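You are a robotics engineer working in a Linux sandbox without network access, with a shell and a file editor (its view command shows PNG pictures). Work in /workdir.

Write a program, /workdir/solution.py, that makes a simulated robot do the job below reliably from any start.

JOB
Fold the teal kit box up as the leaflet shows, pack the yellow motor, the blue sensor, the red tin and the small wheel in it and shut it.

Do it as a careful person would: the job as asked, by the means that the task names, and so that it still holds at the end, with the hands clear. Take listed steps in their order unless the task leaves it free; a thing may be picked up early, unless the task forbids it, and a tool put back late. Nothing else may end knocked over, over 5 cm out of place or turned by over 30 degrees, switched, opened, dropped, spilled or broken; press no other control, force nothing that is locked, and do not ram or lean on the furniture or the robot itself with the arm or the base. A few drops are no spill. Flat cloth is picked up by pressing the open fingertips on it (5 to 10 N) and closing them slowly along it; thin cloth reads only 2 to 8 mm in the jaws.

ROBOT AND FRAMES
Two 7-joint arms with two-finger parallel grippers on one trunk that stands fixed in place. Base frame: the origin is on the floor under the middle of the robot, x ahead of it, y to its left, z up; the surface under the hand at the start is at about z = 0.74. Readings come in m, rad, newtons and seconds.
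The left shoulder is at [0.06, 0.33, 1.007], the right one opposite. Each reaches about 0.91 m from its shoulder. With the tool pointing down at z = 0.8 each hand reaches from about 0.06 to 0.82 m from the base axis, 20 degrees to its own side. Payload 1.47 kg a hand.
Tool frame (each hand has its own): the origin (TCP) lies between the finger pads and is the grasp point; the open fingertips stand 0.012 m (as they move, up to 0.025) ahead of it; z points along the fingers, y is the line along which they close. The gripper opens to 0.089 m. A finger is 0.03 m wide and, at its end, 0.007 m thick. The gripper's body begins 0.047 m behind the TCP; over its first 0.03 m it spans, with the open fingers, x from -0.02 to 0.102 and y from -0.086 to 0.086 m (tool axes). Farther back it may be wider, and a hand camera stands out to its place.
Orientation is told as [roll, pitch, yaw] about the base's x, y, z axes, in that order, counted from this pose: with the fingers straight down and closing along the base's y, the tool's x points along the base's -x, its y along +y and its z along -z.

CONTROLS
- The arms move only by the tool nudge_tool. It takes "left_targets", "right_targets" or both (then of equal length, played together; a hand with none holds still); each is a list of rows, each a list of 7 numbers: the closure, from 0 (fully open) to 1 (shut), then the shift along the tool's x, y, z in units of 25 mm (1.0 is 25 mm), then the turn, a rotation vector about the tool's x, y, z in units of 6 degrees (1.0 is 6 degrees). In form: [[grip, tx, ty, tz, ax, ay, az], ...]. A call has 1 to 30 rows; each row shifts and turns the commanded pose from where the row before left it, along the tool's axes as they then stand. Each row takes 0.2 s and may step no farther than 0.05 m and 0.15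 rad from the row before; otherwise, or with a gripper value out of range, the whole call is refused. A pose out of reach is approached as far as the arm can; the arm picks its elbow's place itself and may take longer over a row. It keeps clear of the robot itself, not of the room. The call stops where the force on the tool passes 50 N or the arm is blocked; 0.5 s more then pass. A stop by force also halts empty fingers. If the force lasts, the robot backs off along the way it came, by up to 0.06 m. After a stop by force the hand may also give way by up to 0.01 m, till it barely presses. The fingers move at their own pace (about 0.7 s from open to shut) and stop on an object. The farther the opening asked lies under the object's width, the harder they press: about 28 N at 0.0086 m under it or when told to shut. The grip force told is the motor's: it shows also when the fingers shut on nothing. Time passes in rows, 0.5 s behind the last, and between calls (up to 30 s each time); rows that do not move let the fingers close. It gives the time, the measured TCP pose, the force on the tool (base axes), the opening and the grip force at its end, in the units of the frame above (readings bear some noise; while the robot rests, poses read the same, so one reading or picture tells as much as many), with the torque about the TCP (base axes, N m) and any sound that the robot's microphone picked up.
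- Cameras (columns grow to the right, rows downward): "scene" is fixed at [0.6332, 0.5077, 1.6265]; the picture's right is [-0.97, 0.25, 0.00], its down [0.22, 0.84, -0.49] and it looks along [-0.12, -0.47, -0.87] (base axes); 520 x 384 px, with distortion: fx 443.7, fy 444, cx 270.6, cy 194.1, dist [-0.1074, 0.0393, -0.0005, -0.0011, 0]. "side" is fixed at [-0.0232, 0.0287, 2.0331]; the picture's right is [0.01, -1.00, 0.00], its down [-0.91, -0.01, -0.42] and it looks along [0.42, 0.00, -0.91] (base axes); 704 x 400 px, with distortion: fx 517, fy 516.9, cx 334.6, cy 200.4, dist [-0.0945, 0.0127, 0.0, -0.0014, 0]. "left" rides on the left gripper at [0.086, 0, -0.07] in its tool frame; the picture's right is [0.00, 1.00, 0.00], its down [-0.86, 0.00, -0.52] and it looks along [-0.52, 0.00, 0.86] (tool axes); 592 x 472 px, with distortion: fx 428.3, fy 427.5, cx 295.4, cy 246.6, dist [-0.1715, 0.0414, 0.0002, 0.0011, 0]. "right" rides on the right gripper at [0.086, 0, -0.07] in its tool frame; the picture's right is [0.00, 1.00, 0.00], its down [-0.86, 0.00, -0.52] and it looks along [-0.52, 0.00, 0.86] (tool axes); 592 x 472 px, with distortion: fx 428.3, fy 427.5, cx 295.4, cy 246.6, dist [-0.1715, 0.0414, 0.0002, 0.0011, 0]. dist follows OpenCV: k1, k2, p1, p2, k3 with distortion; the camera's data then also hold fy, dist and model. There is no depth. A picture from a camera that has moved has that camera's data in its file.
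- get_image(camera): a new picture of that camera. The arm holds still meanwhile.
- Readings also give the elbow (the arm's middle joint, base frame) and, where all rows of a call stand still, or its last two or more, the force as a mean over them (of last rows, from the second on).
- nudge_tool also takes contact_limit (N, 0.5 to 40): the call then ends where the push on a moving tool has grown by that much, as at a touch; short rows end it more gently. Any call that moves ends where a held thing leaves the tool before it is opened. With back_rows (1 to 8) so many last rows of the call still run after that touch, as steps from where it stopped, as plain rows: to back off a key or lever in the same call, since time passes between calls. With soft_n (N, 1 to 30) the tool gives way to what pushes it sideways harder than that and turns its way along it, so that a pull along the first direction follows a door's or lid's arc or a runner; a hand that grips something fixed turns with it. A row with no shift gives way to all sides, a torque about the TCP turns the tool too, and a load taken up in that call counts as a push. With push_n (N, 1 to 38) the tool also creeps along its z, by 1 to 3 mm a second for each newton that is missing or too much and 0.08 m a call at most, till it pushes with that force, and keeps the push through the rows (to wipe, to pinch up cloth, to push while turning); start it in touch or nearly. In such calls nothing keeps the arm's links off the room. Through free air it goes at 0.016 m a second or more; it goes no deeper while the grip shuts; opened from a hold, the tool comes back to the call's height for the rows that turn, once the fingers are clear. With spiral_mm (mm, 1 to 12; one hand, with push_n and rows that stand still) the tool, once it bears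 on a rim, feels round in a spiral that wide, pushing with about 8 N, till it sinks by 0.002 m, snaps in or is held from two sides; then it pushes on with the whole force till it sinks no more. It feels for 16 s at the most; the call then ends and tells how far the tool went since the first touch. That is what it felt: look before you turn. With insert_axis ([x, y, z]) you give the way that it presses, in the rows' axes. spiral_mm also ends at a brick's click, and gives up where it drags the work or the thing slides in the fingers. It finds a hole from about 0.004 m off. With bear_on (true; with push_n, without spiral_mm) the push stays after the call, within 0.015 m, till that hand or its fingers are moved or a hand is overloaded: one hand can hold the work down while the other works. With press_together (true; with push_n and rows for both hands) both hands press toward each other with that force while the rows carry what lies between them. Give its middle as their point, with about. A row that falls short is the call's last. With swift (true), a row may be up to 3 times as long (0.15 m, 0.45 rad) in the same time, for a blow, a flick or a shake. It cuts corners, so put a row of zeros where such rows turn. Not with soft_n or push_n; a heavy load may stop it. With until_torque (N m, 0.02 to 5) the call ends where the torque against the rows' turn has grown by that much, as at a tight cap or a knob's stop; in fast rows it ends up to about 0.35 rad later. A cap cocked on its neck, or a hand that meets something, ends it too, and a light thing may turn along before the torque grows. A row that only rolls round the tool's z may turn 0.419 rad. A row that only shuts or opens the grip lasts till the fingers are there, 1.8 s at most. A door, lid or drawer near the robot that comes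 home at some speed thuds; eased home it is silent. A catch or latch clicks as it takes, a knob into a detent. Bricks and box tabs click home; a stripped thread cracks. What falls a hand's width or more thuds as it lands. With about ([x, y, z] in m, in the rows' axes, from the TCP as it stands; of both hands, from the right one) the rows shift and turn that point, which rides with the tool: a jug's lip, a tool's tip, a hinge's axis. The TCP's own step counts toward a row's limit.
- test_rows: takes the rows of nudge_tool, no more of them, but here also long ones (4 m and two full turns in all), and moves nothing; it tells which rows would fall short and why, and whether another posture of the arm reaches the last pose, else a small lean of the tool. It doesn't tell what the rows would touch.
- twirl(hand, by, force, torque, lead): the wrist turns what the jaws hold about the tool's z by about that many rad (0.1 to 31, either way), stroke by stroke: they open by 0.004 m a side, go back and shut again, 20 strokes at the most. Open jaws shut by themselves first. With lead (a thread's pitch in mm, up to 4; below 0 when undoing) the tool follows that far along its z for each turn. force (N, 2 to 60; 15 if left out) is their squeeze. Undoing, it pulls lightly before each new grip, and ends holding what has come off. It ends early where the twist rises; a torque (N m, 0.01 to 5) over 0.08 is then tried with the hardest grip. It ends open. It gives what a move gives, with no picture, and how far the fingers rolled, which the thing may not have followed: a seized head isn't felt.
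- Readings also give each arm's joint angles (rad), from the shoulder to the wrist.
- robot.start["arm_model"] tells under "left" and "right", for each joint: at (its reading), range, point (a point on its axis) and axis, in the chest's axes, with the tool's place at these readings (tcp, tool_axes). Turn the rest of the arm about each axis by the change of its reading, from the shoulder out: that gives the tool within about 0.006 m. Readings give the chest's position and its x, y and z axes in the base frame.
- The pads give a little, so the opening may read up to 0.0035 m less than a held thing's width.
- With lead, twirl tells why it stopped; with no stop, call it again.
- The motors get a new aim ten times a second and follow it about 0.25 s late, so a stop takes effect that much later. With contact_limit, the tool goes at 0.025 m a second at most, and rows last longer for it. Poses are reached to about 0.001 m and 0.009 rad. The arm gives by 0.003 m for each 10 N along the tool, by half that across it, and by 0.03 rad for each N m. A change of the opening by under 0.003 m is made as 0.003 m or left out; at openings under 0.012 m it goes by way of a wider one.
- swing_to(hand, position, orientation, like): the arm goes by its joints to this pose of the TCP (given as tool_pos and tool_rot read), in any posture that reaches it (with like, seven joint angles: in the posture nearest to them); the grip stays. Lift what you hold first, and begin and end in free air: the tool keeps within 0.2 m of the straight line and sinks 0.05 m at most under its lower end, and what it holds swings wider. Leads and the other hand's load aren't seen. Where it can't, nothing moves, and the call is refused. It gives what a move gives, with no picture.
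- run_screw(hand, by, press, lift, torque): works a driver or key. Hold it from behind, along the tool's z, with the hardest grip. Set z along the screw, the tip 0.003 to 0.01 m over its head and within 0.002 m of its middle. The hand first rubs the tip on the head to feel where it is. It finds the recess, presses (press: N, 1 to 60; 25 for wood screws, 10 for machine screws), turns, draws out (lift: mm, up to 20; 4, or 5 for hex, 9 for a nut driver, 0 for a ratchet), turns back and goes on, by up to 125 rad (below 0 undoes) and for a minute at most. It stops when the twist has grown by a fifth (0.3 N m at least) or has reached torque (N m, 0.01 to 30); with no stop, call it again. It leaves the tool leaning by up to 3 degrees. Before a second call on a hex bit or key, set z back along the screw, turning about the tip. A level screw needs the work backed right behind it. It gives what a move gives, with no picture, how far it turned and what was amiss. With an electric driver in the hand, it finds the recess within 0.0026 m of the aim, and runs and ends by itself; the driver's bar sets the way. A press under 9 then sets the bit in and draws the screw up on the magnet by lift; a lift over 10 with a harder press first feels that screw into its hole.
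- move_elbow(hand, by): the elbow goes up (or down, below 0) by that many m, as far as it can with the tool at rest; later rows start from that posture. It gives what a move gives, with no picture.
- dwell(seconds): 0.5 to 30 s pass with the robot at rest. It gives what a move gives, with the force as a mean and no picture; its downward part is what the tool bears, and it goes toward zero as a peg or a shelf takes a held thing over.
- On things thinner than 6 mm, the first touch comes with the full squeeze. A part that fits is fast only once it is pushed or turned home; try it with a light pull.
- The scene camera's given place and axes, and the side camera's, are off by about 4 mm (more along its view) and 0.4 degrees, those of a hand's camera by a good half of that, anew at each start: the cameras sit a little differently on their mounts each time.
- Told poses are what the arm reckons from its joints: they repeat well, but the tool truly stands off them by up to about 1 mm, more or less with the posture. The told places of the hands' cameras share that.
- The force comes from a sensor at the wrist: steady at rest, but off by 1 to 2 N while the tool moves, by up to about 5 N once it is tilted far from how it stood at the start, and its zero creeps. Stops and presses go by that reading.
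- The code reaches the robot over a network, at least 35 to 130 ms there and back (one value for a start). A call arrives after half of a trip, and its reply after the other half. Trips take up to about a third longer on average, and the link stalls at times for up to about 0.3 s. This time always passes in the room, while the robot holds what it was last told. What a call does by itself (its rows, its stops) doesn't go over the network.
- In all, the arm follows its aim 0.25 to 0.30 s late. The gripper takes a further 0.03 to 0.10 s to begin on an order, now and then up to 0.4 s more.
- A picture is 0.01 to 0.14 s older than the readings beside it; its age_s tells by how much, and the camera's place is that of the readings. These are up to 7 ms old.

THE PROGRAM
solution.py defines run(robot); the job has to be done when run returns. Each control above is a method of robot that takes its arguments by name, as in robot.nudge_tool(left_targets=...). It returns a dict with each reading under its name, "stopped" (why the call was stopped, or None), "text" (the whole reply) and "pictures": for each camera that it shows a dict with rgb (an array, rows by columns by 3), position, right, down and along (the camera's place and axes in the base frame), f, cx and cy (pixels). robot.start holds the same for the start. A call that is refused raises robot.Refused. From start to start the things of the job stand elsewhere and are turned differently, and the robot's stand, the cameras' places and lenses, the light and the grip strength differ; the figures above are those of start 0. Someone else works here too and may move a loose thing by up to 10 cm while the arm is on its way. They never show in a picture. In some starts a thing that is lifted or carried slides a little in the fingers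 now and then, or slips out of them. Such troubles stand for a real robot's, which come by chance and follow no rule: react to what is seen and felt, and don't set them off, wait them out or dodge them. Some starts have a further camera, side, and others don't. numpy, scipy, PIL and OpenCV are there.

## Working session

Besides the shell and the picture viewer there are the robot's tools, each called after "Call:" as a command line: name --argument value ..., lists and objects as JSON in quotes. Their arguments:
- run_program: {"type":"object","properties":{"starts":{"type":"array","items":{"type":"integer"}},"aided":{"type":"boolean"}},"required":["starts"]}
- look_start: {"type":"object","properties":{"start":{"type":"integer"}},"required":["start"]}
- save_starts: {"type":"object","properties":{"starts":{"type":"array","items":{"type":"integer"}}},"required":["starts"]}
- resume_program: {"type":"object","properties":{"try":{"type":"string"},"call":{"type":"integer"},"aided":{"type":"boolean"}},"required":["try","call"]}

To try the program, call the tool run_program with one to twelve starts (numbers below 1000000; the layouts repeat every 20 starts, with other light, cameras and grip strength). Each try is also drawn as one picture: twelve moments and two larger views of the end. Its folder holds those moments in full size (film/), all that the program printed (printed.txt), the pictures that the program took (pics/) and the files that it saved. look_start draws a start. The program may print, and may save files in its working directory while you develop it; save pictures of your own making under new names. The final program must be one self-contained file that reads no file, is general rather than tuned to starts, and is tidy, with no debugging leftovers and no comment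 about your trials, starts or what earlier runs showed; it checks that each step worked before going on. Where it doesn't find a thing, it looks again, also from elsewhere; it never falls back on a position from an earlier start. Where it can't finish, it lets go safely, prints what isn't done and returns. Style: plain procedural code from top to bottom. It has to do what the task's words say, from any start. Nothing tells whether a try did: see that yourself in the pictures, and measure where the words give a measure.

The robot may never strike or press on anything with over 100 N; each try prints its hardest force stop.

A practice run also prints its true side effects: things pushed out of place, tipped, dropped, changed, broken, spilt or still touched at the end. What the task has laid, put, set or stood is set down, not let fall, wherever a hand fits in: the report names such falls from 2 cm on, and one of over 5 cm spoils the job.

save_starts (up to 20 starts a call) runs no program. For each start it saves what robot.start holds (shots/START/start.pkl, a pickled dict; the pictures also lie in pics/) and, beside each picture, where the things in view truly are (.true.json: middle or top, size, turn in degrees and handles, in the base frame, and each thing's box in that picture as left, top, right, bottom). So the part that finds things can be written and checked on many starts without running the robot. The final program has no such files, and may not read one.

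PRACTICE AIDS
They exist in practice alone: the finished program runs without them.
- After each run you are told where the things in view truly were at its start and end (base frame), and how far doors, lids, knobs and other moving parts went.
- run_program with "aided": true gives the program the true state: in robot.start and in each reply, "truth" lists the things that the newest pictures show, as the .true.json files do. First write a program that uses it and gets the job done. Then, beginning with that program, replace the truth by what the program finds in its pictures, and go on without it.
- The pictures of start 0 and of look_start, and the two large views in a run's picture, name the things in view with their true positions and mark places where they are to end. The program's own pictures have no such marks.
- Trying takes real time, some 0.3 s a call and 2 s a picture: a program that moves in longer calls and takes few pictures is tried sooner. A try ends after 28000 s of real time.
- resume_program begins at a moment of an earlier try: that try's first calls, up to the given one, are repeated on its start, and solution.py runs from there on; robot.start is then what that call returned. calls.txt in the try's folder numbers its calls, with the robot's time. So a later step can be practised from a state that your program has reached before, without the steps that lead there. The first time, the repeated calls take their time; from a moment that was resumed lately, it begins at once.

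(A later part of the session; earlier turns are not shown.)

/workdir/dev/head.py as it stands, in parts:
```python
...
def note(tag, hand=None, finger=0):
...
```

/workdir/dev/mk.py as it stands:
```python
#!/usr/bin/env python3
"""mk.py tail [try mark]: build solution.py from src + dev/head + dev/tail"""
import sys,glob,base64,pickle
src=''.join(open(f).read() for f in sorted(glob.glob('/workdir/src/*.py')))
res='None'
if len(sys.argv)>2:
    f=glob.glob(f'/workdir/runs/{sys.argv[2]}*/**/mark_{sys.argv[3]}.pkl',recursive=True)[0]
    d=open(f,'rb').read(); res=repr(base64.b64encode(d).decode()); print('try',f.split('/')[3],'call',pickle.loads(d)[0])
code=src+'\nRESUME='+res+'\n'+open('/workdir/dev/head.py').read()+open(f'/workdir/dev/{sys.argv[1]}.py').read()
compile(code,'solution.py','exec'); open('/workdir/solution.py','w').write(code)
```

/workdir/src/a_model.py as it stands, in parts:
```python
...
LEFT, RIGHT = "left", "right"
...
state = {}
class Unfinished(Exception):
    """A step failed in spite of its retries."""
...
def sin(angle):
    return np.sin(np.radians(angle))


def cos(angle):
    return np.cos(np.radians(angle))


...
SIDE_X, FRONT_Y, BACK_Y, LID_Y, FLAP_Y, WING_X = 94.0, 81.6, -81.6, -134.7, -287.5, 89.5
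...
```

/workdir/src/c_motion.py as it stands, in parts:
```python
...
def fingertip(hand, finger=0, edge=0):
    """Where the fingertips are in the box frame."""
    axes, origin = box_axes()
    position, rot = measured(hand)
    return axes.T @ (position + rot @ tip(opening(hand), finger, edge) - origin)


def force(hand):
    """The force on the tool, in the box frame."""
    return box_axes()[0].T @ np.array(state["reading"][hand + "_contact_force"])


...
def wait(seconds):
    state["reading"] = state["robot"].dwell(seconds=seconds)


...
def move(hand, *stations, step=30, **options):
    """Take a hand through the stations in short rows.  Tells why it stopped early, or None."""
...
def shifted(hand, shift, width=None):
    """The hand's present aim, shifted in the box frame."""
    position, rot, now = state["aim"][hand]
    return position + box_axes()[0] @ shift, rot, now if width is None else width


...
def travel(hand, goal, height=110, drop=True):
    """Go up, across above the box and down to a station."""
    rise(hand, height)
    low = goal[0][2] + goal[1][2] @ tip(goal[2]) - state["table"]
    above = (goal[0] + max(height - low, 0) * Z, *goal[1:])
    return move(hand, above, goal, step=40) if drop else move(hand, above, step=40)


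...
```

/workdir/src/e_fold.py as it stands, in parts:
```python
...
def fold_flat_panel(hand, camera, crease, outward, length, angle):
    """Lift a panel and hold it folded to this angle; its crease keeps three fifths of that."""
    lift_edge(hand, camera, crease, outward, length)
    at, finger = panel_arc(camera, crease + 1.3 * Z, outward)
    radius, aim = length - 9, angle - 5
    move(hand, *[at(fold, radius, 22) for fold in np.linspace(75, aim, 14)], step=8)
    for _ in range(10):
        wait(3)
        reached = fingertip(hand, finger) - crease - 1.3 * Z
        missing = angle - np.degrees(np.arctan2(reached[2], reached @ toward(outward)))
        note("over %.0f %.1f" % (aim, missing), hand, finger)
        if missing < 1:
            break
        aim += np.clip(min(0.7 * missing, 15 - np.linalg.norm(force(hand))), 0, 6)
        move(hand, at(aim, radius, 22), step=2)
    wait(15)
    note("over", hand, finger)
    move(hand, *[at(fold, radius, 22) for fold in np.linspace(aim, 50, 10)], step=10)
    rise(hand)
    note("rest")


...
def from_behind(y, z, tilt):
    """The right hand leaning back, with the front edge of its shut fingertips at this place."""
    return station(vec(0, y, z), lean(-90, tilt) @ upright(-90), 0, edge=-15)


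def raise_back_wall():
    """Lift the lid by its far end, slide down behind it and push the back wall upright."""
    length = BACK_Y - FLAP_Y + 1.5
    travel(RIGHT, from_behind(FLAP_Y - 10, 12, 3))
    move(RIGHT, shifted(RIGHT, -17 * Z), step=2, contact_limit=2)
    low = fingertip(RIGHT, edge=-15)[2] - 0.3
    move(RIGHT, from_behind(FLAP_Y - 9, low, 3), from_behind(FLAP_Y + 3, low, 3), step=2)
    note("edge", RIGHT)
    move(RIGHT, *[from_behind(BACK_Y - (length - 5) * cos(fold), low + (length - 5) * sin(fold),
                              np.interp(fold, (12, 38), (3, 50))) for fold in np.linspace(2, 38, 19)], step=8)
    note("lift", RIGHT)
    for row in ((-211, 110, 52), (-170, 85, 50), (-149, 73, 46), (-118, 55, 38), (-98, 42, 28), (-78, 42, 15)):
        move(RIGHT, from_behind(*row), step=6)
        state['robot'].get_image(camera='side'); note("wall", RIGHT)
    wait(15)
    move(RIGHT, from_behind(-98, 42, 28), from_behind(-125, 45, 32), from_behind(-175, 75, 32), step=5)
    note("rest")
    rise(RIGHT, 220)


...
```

Call:
resume_program --try "034_start0" --call 218 --aided true

```text
start 0: the program ran to its end; ended at 610 s after 61 calls; force stops 2, the hardest at 58 N; side effects: none; picture: runs/037_start0/film.png
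truly, at the start (base frame, m): teal kit box middle [0.513, -0.012, 0.741], turned 161.0 degrees; yellow motor middle [0.362, 0.253, 0.749], turned -110.0 degrees; teal kit box inside top [0.512, -0.014, 0.743], turned 161.0 degrees; blue sensor middle [0.461, 0.3, 0.749], turned -99.0 degrees; red tin middle [0.535, 0.246, 0.749], turned -95.0 degrees; small wheel middle [0.648, 0.285, 0.749], turned -108.0 degrees; teal kit box back wall middle [0.477, -0.114, 0.741], turned to -0.0 degrees (shut 90.0, open 0.0); teal kit box right back ear middle [0.363, -0.073, 0.741], turned to 0.0 degrees (shut 90.0, open 0.0); teal kit box lid middle [0.443, -0.211, 0.741], turned to 0.0 degrees (shut 90.0, open 0.0); teal kit box right side middle [0.399, 0.028, 0.741], turned to 0.0 degrees (shut 90.0, open 0.0); teal kit box right lid wing middle [0.338, -0.178, 0.741], turned to 0.0 degrees (shut 90.0, open 0.0); teal kit box left back ear middle [0.591, -0.153, 0.741], turned to 0.0 degrees (shut 90.0, open 0.0); teal kit box left side middle [0.627, -0.052, 0.741], turned to 0.0 degrees (shut 90.0, open 0.0); teal kit box left lid wing middle [0.545, -0.251, 0.741], turned to 0.0 degrees (shut 90.0, open 0.0); teal kit box front wall middle [0.549, 0.09, 0.741], turned to -0.0 degrees (shut 90.0, open 0.0); teal kit box lid flap middle [0.41, -0.304, 0.741], turned to 0.0 degrees (shut 90.0, open 0.0)
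truly, at the end (base frame, m): teal kit box middle [0.477, 0.204, 0.741], turned 176.0 degrees; yellow motor middle [0.362, 0.253, 0.749], turned -110.0 degrees; teal kit box inside top [0.477, 0.202, 0.743], turned 176.0 degrees; blue sensor middle [0.461, 0.313, 0.749], turned -94.0 degrees; red tin middle [0.542, 0.305, 0.749], turned -85.0 degrees; small wheel middle [0.648, 0.285, 0.749], turned -108.0 degrees; teal kit box wall top middle [0.482, 0.282, 0.795], turned to 78.2 degrees (shut 90.0, open 0.0); teal kit box inner wall middle [0.482, 0.278, 0.77], turned to 100.9 degrees (shut 90.0, open 0.0); teal kit box front wall middle [0.483, 0.285, 0.768], turned to 89.6 degrees (shut 90.0, open 0.0); teal kit box left front ear middle [0.546, 0.278, 0.767], turned to 89.6 degrees (shut 90.0, open 0.0); teal kit box right front ear middle [0.418, 0.286, 0.768], turned to 89.6 degrees (shut 90.0, open 0.0); teal kit box left side middle [0.57, 0.197, 0.768], turned to 91.0 degrees (shut 90.0, open 0.0); teal kit box right side middle [0.383, 0.21, 0.768], turned to 89.6 degrees (shut 90.0, open 0.0); teal kit box left back ear middle [0.536, 0.122, 0.767], turned to 90.7 degrees (shut 90.0, open 0.0); teal kit box right back ear middle [0.407, 0.13, 0.768], turned to 89.5 degrees (shut 90.0, open 0.0); teal kit box back wall middle [0.47, 0.096, 0.742], turned to 0.7 degrees (shut 90.0, open 0.0)
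truly, parts that move: teal kit box back wall turns from 90 (shut) to 0 (open) degrees: -0 at the start, -0.2 to 0.7 on the way, 0.7 at the end; teal kit box right back ear turns from 90 (shut) to 0 (open) degrees: 0 at the start, 0 to 90.1 on the way, 89.5 at the end; teal kit box lid turns from 90 (shut) to 0 (open) degrees: 0 at the start, 0 to 52.8 on the way, 14.8 at the end; teal kit box right side turns from 90 (shut) to 0 (open) degrees: 0 at the start, 0 to 89.7 on the way, 89.6 at the end; teal kit box right lid wing turns from 90 (shut) to 0 (open) degrees: 0 at the start, 0 to 88.9 on the way, 88.9 at the end; teal kit box left back ear turns from 90 (shut) to 0 (open) degrees: 0 at the start, 0 to 91.4 on the way, 90.7 at the end; teal kit box left side turns from 90 (shut) to 0 (open) degrees: 0 at the start, 0 to 91.1 on the way, 91 at the end; teal kit box left lid wing turns from 90 (shut) to 0 (open) degrees: 0 at the start, 0 to 90 on the way, 89.9 at the end
224 hold l[ 1.2 90.9 52.3] F[-2.1  3.9 33.3] o0 d(-1,-0,-0) fs=91 ns=90 ffe=90 nfe=90 fbe=91 nbe=90 fw=90 rim=79 in=100 flap=100 fwi=90 nwi=89
227 edge r[   0.3 -303.9    0.4] F[-0.2 -8.2  2.5] o0 d(-1,-1,0)
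228 lift r[   0.  -251.3  113.8] F[ 1.8 -0.9 -0.4] o0 d(-1,-1,-0) lid=26
230 wall r[   3.2 -235.3  110.9] F[ -7.8 -21.9  26.3] o0 d(0,0,1) lid=53
  |231 stopped in row 4 (right hand): the force on the tool passed its limit at 58 N (the readings are from after the stop); the commanded pose is now the measured one
232 wall r[  10.1 -230.4  110.4] F[-0.  -1.6  1. ] o0 d(2,12,2) lid=45
  |233 stopped in row 3 (left hand): the force on the tool passed its limit at 50 N (the readings are from after the stop); the commanded pose is now the measured one
234 wall r[  11.3 -227.2  108.8] F[ 1.3 -1.1  0.7] o0 d(2,19,1) lid=41
236 wall r[  -0.8 -129.7   45.4] F[ 0.6 -0.6  0.4] o0 d(4,155,-3) TILT1 lid=10 flap=106
238 wall r[  -0.4 -110.7   34.6] F[ 0.5 -0.7  0.7] o0 d(8,181,-3) TILT3
240 wall r[ -0.4 -92.7  37.6] F[ 0.1 -0.9  0.4] o0 d(11,203,-4) TILT1
242 rest d(11,203,-4) lid=15 flap=100
246 x d(0,0,0)
MARK back 246
249 rim l[ 1.  91.6 52.5] F[ 0.8  2.  21.8] o0 d(0,0,0)
252 shut r[   0.3 -153.5   72.9] F[0.5 0.3 0.1] o0 d(-0,0,-0)
254 shut r[   1.2 -124.7   92. ] F[ 0.2 -0.4  0.2] o0 d(-0,0,-0)
256 shut r[  0.4 -95.6  96.7] F[ 0.5 -0.4 -0.3] o0 d(0,-0,0)
258 shut r[  1.1 -62.9  90.4] F[ 0.4 -0.3  0. ] o0 d(0,-0,-0)
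260 shut r[  0.2 -57.7  87.3] F[ 0.5 -0.5  0.1] o0 d(0,-0,-0)
262 shut r[  1.  -51.7  84.3] F[ 0.3 -0.4  0. ] o0 d(0,-0,-0)
264 shut r[  1.2 -42.9  78. ] F[ 0.2 -0.2  0.2] o0 d(0,-1,0)
266 shut r[  1.1 -34.3  72.9] F[ 0.1 -0.5  0.3] o0 d(0,-1,0)
268 shut r[  1.  -21.1  68.1] F[ 0.3 -0.2  0.2] o0 d(0,-1,0)
270 shut r[ 0.8 -0.6 60.5] F[ 0.4 -0.4 -0.2] o0 d(0,-1,0)
272 shut r[ 0.9 19.  50.4] F[ 0.  -0.3  0.4] o0 d(0,-1,0)
ALL fs=91 ns=90 ffe=90 nfe=90 fbe=91 nbe=90 fw=90 rim=78 in=101 bw=1 lid=15 flap=100 fwi=90 nwi=89
MARK shut 274
ALL fs=91 ns=90 ffe=90 nfe=90 fbe=91 nbe=90 fw=90 rim=78 in=101 bw=1 lid=15 flap=100 fwi=90 nwi=89
```

```bash
cd /workdir && python3 - <<'E'
p='/workdir/src/e_fold.py'; s=open(p).read()
old=s[s.index("    length = BACK_Y - FLAP_Y + 1.5"):s.index("    wait(15)\n    move(RIGHT, from_behind(-98")]
new='''    length = LID_Y - FLAP_Y + 1.5
    travel(RIGHT, from_behind(FLAP_Y - 10, 12, 3))
    move(RIGHT, shifted(RIGHT, -17 * Z), step=2, contact_limit=2)
    low = fingertip(RIGHT, edge=-15)[2] - 0.3

    def at(fold, radius, tilt):
        return from_behind(LID_Y - radius * cos(fold), low + radius * sin(fold), tilt)
    move(RIGHT, at(0, length + 8, 3), at(0, length - 5, 3), step=2)
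    note("edge", RIGHT)
    move(RIGHT, *[at(fold, length - 5, 3) for fold in np.linspace(2, 42, 21)], step=8)
    state['robot'].get_image(camera='side'); note("lift", RIGHT)
    move(RIGHT, at(45, length - 12, 15), at(47, length - 22, 35), step=4)
    for row in ((-215, 95, 48), (-180, 75, 50), (-152, 62, 46), (-118, 50, 38), (-98, 42, 28), (-78, 42, 15)):
        move(RIGHT, from_behind(*row), step=5, contact_limit=15)
        state['robot'].get_image(camera='side'); note("wall", RIGHT)
        if np.linalg.norm(force(RIGHT)) > 14: raise Unfinished()
'''
s=s.replace(old,new); open(p,'w').write(s)
E
python3 dev/mk.py t3 034 flap
```

```text
try 034_start0 call 218
```

Call:
resume_program --try "034_start0" --call 218 --aided true

```text
start 0: the program ran to its end; ended at 611 s after 63 calls; force stops 1, the hardest at 50 N; side effects: none; picture: runs/038_start0/film.png
truly, at the start (base frame, m): teal kit box middle [0.513, -0.012, 0.741], turned 161.0 degrees; yellow motor middle [0.362, 0.253, 0.749], turned -110.0 degrees; teal kit box inside top [0.512, -0.014, 0.743], turned 161.0 degrees; blue sensor middle [0.461, 0.3, 0.749], turned -99.0 degrees; red tin middle [0.535, 0.246, 0.749], turned -95.0 degrees; small wheel middle [0.648, 0.285, 0.749], turned -108.0 degrees; teal kit box back wall middle [0.477, -0.114, 0.741], turned to -0.0 degrees (shut 90.0, open 0.0); teal kit box right back ear middle [0.363, -0.073, 0.741], turned to 0.0 degrees (shut 90.0, open 0.0); teal kit box lid middle [0.443, -0.211, 0.741], turned to 0.0 degrees (shut 90.0, open 0.0); teal kit box right side middle [0.399, 0.028, 0.741], turned to 0.0 degrees (shut 90.0, open 0.0); teal kit box right lid wing middle [0.338, -0.178, 0.741], turned to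 0.0 degrees (shut 90.0, open 0.0); teal kit box left back ear middle [0.591, -0.153, 0.741], turned to 0.0 degrees (shut 90.0, open 0.0); teal kit box left side middle [0.627, -0.052, 0.741], turned to 0.0 degrees (shut 90.0, open 0.0); teal kit box left lid wing middle [0.545, -0.251, 0.741], turned to 0.0 degrees (shut 90.0, open 0.0); teal kit box front wall middle [0.549, 0.09, 0.741], turned to -0.0 degrees (shut 90.0, open 0.0); teal kit box lid flap middle [0.41, -0.304, 0.741], turned to 0.0 degrees (shut 90.0, open 0.0)
truly, at the end (base frame, m): teal kit box middle [0.468, 0.011, 0.742], turned -179.0 degrees; yellow motor middle [0.362, 0.253, 0.749], turned -110.0 degrees; teal kit box inside top [0.468, 0.009, 0.743], turned -179.0 degrees; blue sensor middle [0.461, 0.3, 0.749], turned -99.0 degrees; red tin middle [0.535, 0.246, 0.749], turned -95.0 degrees; small wheel middle [0.648, 0.285, 0.749], turned -108.0 degrees; teal kit box wall top middle [0.467, 0.089, 0.795], turned to 79.1 degrees (shut 90.0, open 0.0); teal kit box inner wall middle [0.467, 0.085, 0.77], turned to 99.9 degrees (shut 90.0, open 0.0); teal kit box front wall middle [0.467, 0.093, 0.768], turned to 89.6 degrees (shut 90.0, open 0.0); teal kit box right front ear middle [0.402, 0.088, 0.768], turned to 89.6 degrees (shut 90.0, open 0.0); teal kit box left front ear middle [0.531, 0.09, 0.767], turned to 89.6 degrees (shut 90.0, open 0.0); teal kit box left side middle [0.562, 0.012, 0.768], turned to 91.0 degrees (shut 90.0, open 0.0); teal kit box right side middle [0.374, 0.009, 0.768], turned to 89.6 degrees (shut 90.0, open 0.0); teal kit box left back ear middle [0.534, -0.066, 0.768], turned to 91.2 degrees (shut 90.0, open 0.0); teal kit box right back ear middle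 [0.405, -0.069, 0.769], turned to 89.9 degrees (shut 90.0, open 0.0); teal kit box back wall middle [0.47, -0.098, 0.742], turned to -0.6 degrees (shut 90.0, open 0.0)
truly, parts that move: teal kit box back wall turns from 90 (shut) to 0 (open) degrees: -0 at the start, -1 to -0 on the way, -0.6 at the end; teal kit box right back ear turns from 90 (shut) to 0 (open) degrees: 0 at the start, 0 to 90.1 on the way, 89.9 at the end; teal kit box lid turns from 90 (shut) to 0 (open) degrees: 0 at the start, 0 to 46.3 on the way, 14.4 at the end; teal kit box right side turns from 90 (shut) to 0 (open) degrees: 0 at the start, 0 to 89.7 on the way, 89.6 at the end; teal kit box right lid wing turns from 90 (shut) to 0 (open) degrees: 0 at the start, 0 to 88.9 on the way, 88.9 at the end; teal kit box left back ear turns from 90 (shut) to 0 (open) degrees: 0 at the start, 0 to 91.4 on the way, 91.2 at the end; teal kit box left side turns from 90 (shut) to 0 (open) degrees: 0 at the start, 0 to 91.1 on the way, 91 at the end; teal kit box left lid wing turns from 90 (shut) to 0 (open) degrees: 0 at the start, 0 to 90 on the way, 89.9 at the end
224 hold l[ 1.4 91.4 52.1] F[-1.9  4.  33.3] o0 d(-1,-0,-0) fs=91 ns=90 ffe=90 nfe=90 fbe=91 nbe=90 fw=90 rim=79 in=100 flap=100 fwi=90 nwi=89
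227 edge r[   0.2 -303.7    0.7] F[-0.7 -9.9  2.8] o0 d(-1,-1,0)
229 lift r[   0.2 -263.6  102.2] F[-1.  -7.8  5. ] o0 d(-1,-0,-0) lid=42
  |231 stopped in row 3 (left hand): the force on the tool passed its limit at 50 N (the readings are from after the stop); the commanded pose is now the measured one
232 wall r[   7.8 -247.    98.5] F[ 0.8  0.2 -0.4] o0 d(1,10,1) lid=13
234 wall r[   0.1 -189.7   64.7] F[ 0.7 -0.   0.1] o0 d(1,10,1)
236 wall r[   0.2 -162.9   52. ] F[ 0.6 -0.2  0. ] o0 d(1,10,1)
238 wall r[   1.  -131.2   42. ] F[-0.1 -2.   0.4] o0 d(2,10,1) lid=15 flap=117
240 wall r[   1.1 -111.4   36.1] F[ 0.5 -0.8  0.6] o0 d(2,10,1) lid=17 flap=128
242 wall r[  1.3 -92.8  39.2] F[ 0.2 -0.4  0.3] o0 d(2,10,1)
244 rest d(2,10,1) lid=12 flap=81
248 x d(0,0,0)
MARK back 248
251 rim l[-0.1 91.  52.7] F[-2.2  2.3 22.3] o0 d(0,-0,-0)
254 shut r[  -0.2 -153.2   72. ] F[ 0.5  0.2 -0.1] o0 d(0,0,-0)
256 shut r[   0.6 -125.3   92.8] F[ 0.2 -0.4 -0.1] o0 d(0,-0,0) lid=14
258 shut r[  0.2 -95.3  96.7] F[ 0.3 -0.5  0.2] o0 d(0,-1,-0)
260 shut r[ -0.1 -62.5  90.5] F[ 0.3 -0.1  0.1] o0 d(0,-1,-0)
262 shut r[ -0.2 -58.1  87.4] F[ 0.4 -0.3  0. ] o0 d(0,-1,-0)
264 shut r[ -0.2 -51.7  84.1] F[ 0.1 -0.5  0.1] o0 d(0,-1,-0)
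266 shut r[ -0.5 -42.4  78.1] F[ 0.2 -0.3  0.2] o0 d(0,-1,-0)
268 shut r[  0.2 -33.6  73. ] F[ 0.2 -0.2  0.2] o0 d(0,-1,-0)
270 shut r[  0.5 -21.   68.4] F[ 0.1 -0.4 -0.1] o0 d(0,-1,-0)
272 shut r[-0.3 -0.1 60.6] F[ 0.4 -0.4 -0.2] o0 d(0,-1,-0)
274 shut r[-0.3 19.2 50.3] F[ 0.1 -0.2 -0.1] o0 d(0,-1,-0)
ALL fs=91 ns=90 ffe=90 nfe=90 fbe=91 nbe=90 fw=90 rim=79 in=100 bw=-0 lid=14 flap=82 fwi=90 nwi=89
MARK shut 276
ALL fs=91 ns=90 ffe=90 nfe=90 fbe=91 nbe=90 fw=90 rim=79 in=100 bw=-1 lid=14 flap=82 fwi=90 nwi=89
```

```bash
cd /workdir && ls -R src dev | head -60 && cat src/a_model.py src/c_motion.py
```

```text
dev:
a.png
all_scene.png
b.png
b0.png
b2.png
cam.py
head.py
lib0.py
lib1.py
mk.py
summ.py
t1.py
t2.py
t3.py
top.png
top.py
vt.py

src:
a_model.py
b_vision.py
c_motion.py
e_fold.py
"""Fold the teal kit box as its leaflet shows, pack the four parts in it and shut it.

Lengths are in mm and angles in degrees.  The box frame has its origin on the table under the middle
of the box's floor; X points to the side wall far from the robot, Y to the front wall and Z up.
"""
import cv2
import numpy as np
from scipy.optimize import least_squares
from scipy.spatial.transform import Rotation

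LEFT, RIGHT = "left", "right"
HANDS = (LEFT, RIGHT)
FAR, NEAR = 1, -1

state = {}


class Unfinished(Exception):
    """A step failed in spite of its retries."""


# ---------------------------------------------------------------- geometry

def sin(angle):
    return np.sin(np.radians(angle))


def cos(angle):
    return np.cos(np.radians(angle))


def vec(*values):
    return np.array(values, float)


def turn(axis, angle):
    """Rotation matrix about a unit axis."""
    return Rotation.from_rotvec(np.asarray(axis, float) * np.radians(angle)).as_matrix()


X, Y, Z = np.eye(3)
CARD = 2.6
SIDE_X, FRONT_Y, BACK_Y, LID_Y, FLAP_Y, WING_X = 94.0, 81.6, -81.6, -134.7, -287.5, 89.5
RIM_Y, INNER_Y = 135.7, 141.2


def mirrored(half):
    return half + [(-x, y) for x, y in reversed(half)]


def blank_panels():
    """The flat blank: name -> (parent, point on the crease, direction away from it, outline)."""
    panels = {
        "floor": (None, (0, 0), (0, 0), mirrored([(SIDE_X, BACK_Y), (SIDE_X, FRONT_Y)])),
        "front": ("floor", (0, FRONT_Y), (0, 1), mirrored([(96.3, FRONT_Y), (96.3, RIM_Y)])),
        "rim": ("front", (0, RIM_Y), (0, 1), mirrored([(91.7, RIM_Y), (91.7, INNER_Y)])),
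        "inner": ("rim", (0, INNER_Y), (0, 1), mirrored(
            [(91.7, INNER_Y), (88.5, 194), (69.5, 194), (67, 197), (36.5, 197), (34, 194)])),
        "back": ("floor", (0, BACK_Y), (0, -1), mirrored([(94.3, LID_Y), (94.3, BACK_Y)])),
        "lid": ("back", (0, LID_Y), (0, -1), mirrored([(90.5, FLAP_Y), (90.5, LID_Y)])),
        "flap": ("lid", (0, FLAP_Y), (0, -1), mirrored([(73.3, -332), (84.7, FLAP_Y)])),
    }
    for s, end in ((FAR, "far"), (NEAR, "near")):
        for name, parent, crease, away, outline in (
            ("side", "floor", (SIDE_X, 0), (1, 0),
             [(SIDE_X, -78), (147.3, -78), (147.3, 79), (SIDE_X, 79)]),
            ("front ear", end + " side", (0, 79), (0, 1),
             [(97.5, 79), (145.5, 79), (145.5, 119), (135.5, 139), (97.5, 139)]),
            ("back ear", end + " side", (0, -78), (0, -1),
             [(97.5, -78), (145.5, -78), (145.5, -117), (135.5, -137.3), (97.5, -137.3)]),
            ("wing", "lid", (WING_X, 0), (1, 0),
             [(WING_X, -140.3), (98, -142), (109, -147.5), (120, -160), (128.5, -174), (135, -189),
              (135, -263), (WING_X, -280)]),
        ):
            panels[end + " " + name] = (parent, (s * crease[0], crease[1]), (s * away[0], away[1]),
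                                        [(s * x, y) for x, y in outline])
    return panels


PANELS = blank_panels()


def panel_frames(folds):
    """For each panel the turn and shift that take it from the flat blank to its folded place."""
    frames = {"floor": (np.eye(3), np.zeros(3))}
    for name, (parent, crease, away, _) in PANELS.items():
        if parent:
            rot, shift = frames[parent]
            pivot = vec(*crease, CARD / 2)
            fold = turn((away[1], -away[0], 0), folds.get(name, 0))
            frames[name] = (rot @ fold, shift + rot @ (pivot - fold @ pivot))
    return frames


def box_axes(box=None):
    """Turn and origin of the box frame in the base frame."""
    box = box or state["box"]
    return turn(Z, box["yaw"]), vec(box["x"], box["y"], state["table"])


# ---------------------------------------------------------------- moving the hands

OPEN = 88.8
TOOL_DOWN = np.diag([-1.0, 1.0, -1.0])
SHOULDER = {LEFT: vec(60, 330, 1007), RIGHT: vec(60, -330, 1007)}
OWN_SIDE = {LEFT: 1, RIGHT: -1}
OTHER = {LEFT: RIGHT, RIGHT: LEFT}
STIFFNESS = 1.7  # N for each mm that a hand is held off its aim


def toward(heading):
    return vec(cos(heading), sin(heading), 0)


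def upright(heading):
    """Fingers straight down, with the hand's camera toward this heading (0 is X, 90 is Y)."""
    return turn(Z, heading - 180) @ TOOL_DOWN


def lean(heading, angle):
    """The turn that tips the top of a tool toward this heading."""
    return turn(toward(heading + 90), angle)


def tip(width, finger=0, edge=0):
    """In tool axes: the middle of the fingertips, or of one pad's end.  They advance as they close."""
    return vec(edge, finger * width / 2, np.sqrt(55 ** 2 - (width / 2 - 9) ** 2) - 29.9)


def station(place, rot, width, finger=0, edge=0):
    """The TCP's pose and the opening that put the fingertips at a place of the box frame."""
    axes, origin = box_axes()
    return origin + axes @ (place - rot @ tip(width, finger, edge)), axes @ rot, width


def measured(hand):
    reading = state["reading"]
    rot = Rotation.from_euler("xyz", reading[hand + "_tool_rot"]).as_matrix() @ TOOL_DOWN
    return 1000 * np.array(reading[hand + "_tool_pos"]), rot


def opening(hand):
    return 1000 * state["reading"][hand + "_opening"]


def fingertip(hand, finger=0, edge=0):
    """Where the fingertips are in the box frame."""
    axes, origin = box_axes()
    position, rot = measured(hand)
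    return axes.T @ (position + rot @ tip(opening(hand), finger, edge) - origin)


def force(hand):
    """The force on the tool, in the box frame."""
    return box_axes()[0].T @ np.array(state["reading"][hand + "_contact_force"])


def closure(width):
    return float(np.clip(1 - width / OPEN, 0, 1))


def nudge(hand, rows, **options):
    state["reading"] = state["robot"].nudge_tool(**{hand + "_targets": rows}, **options)
    state["heard"] += state["reading"]["text"]
    return state["reading"]["stopped"]


def wait(seconds):
    state["reading"] = state["robot"].dwell(seconds=seconds)


def between(a, b, share):
    swing = Rotation.from_matrix(a[1].T @ b[1]).as_rotvec()
    return (a[0] + share * (b[0] - a[0]), a[1] @ Rotation.from_rotvec(share * swing).as_matrix(),
            a[2] + share * (b[2] - a[2]))


def angle_between(a, b):
    return np.degrees(Rotation.from_matrix(a.T @ b).magnitude())


def rows_along(path):
    return [[closure(b[2]), *map(float, a[1].T @ (b[0] - a[0]) / 25),
             *map(float, Rotation.from_matrix(a[1].T @ b[1]).as_rotvec(degrees=True) / 6)]
            for a, b in zip(path, path[1:])]


def move(hand, *stations, step=30, **options):
    """Take a hand through the stations in short rows.  Tells why it stopped early, or None."""
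    path = [state["aim"][hand]]
    for goal in stations:
        last = path[-1]
        count = max(np.linalg.norm(goal[0] - last[0]) / step, angle_between(last[1], goal[1]) / 7,
                    abs(goal[2] - last[2]) / 20, 1)
        count = int(np.ceil(count - 0.01))
        path += [between(last, goal, (i + 1) / count) for i in range(count)]
    while len(path) > 1:
        part = path[:31]
        stopped = nudge(hand, rows_along(part), **options)
        if not stopped:
            state["aim"][hand], path = part[-1], path[len(part) - 1:]
            continue
        position, rot = measured(hand)
        passed = [(row, between(a, b, share)) for row, (a, b) in enumerate(zip(part, part[1:]))
                  for share in np.linspace(0, 1, 21)]
        row, nearest = min(passed, key=lambda entry: np.linalg.norm(entry[1][0] - position))
        on_line = "row's line" in state["reading"]["text"]
        state["aim"][hand] = nearest if on_line else (position, rot, nearest[2])
        if state["carrying"] or "left the tool" not in stopped:
            return stopped
        path = [state["aim"][hand]] + path[row + 1:]
    return None


def shifted(hand, shift, width=None):
    """The hand's present aim, shifted in the box frame."""
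    position, rot, now = state["aim"][hand]
    return position + box_axes()[0] @ shift, rot, now if width is None else width


def set_grip(hand, width):
    move(hand, shifted(hand, np.zeros(3), width))


def swing(hand, goal):
    """Go by the joints to a pose in free air, with the elbow up."""
    position, rot, width = goal
    reach = position - SHOULDER[hand]
    bearing = np.arctan2(reach[1], reach[0])
    roll = (bearing - np.arctan2(rot[1, 0], rot[0, 0]) + np.pi) % (2 * np.pi) - np.pi
    sign = 1 if hand == RIGHT else -1
    state["reading"] = state["robot"].swing_to(
        hand=hand, position=list(map(float, position / 1000)),
        orientation=list(map(float, Rotation.from_matrix(rot @ TOOL_DOWN).as_euler("xyz"))),
        like=[float(sign * bearing), 0.3, 0.0, 1.9, 0.0, 1.0, float(sign * roll)])
    state["aim"][hand] = (position, rot, state["aim"][hand][2])
    if abs(width - state["aim"][hand][2]) > 1:
        set_grip(hand, width)


def rise(hand, height=110):
    """Ease off a kept push and lift the fingertips straight up to this height."""
    if hand in state["pressing"]:
        push(hand, 2, state["pressing"].pop(hand))
    for _ in range(2):
        state["aim"][hand] = (*measured(hand), state["aim"][hand][2])
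        gap = height - fingertip(hand)[2]
        if gap > 3:
            move(hand, shifted(hand, min(gap, 10) * Z), shifted(hand, gap * Z), step=20)


def travel(hand, goal, height=110, drop=True):
    """Go up, across above the box and down to a station."""
    rise(hand, height)
    low = goal[0][2] + goal[1][2] @ tip(goal[2]) - state["table"]
    above = (goal[0] + max(height - low, 0) * Z, *goal[1:])
    return move(hand, above, goal, step=40) if drop else move(hand, above, step=40)


def push(hand, newtons, way, **options):
    _, rot, width = state["aim"][hand]
    nudge(hand, [[closure(width), 0, 0, 0, 0, 0, 0]] * 6, push_n=newtons,
          insert_axis=list(map(float, rot.T @ way / np.linalg.norm(way))), **options)


def press(hand, newtons, bias=(0, 0, 0)):
    """Bear down on what the hand touches and keep that push.

    The arm yields away from its shoulder under load, so the push leans toward it."""
    home = (SHOULDER[hand] - measured(hand)[0]) * [1, 1, 0]
    state["pressing"][hand] = 0.47 * home / np.linalg.norm(home) - Z + box_axes()[0] @ bias
    push(hand, newtons, state["pressing"][hand], bear_on=True)


def touch_down(hand, place, rot, edge=0):
    """Set the shut fingertips on what lies at a place."""
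    travel(hand, station(place + 10 * Z, rot, 0, edge=edge))
    return move(hand, station(place - 6 * Z, rot, 0, edge=edge), step=2, contact_limit=3)


def hold_down(hand, x, y, newtons=36, crosswise=False):
    """Pin the card to the table with the shut fingers, leaning to the hand's own side."""
    heading = 90 * OWN_SIDE[hand] - state["box"]["yaw"] / 2
    touch_down(hand, vec(x, y, CARD), lean(heading, 25) @ upright(0 if crosswise else heading),
               0 if crosswise else 15)
    press(hand, newtons)
```

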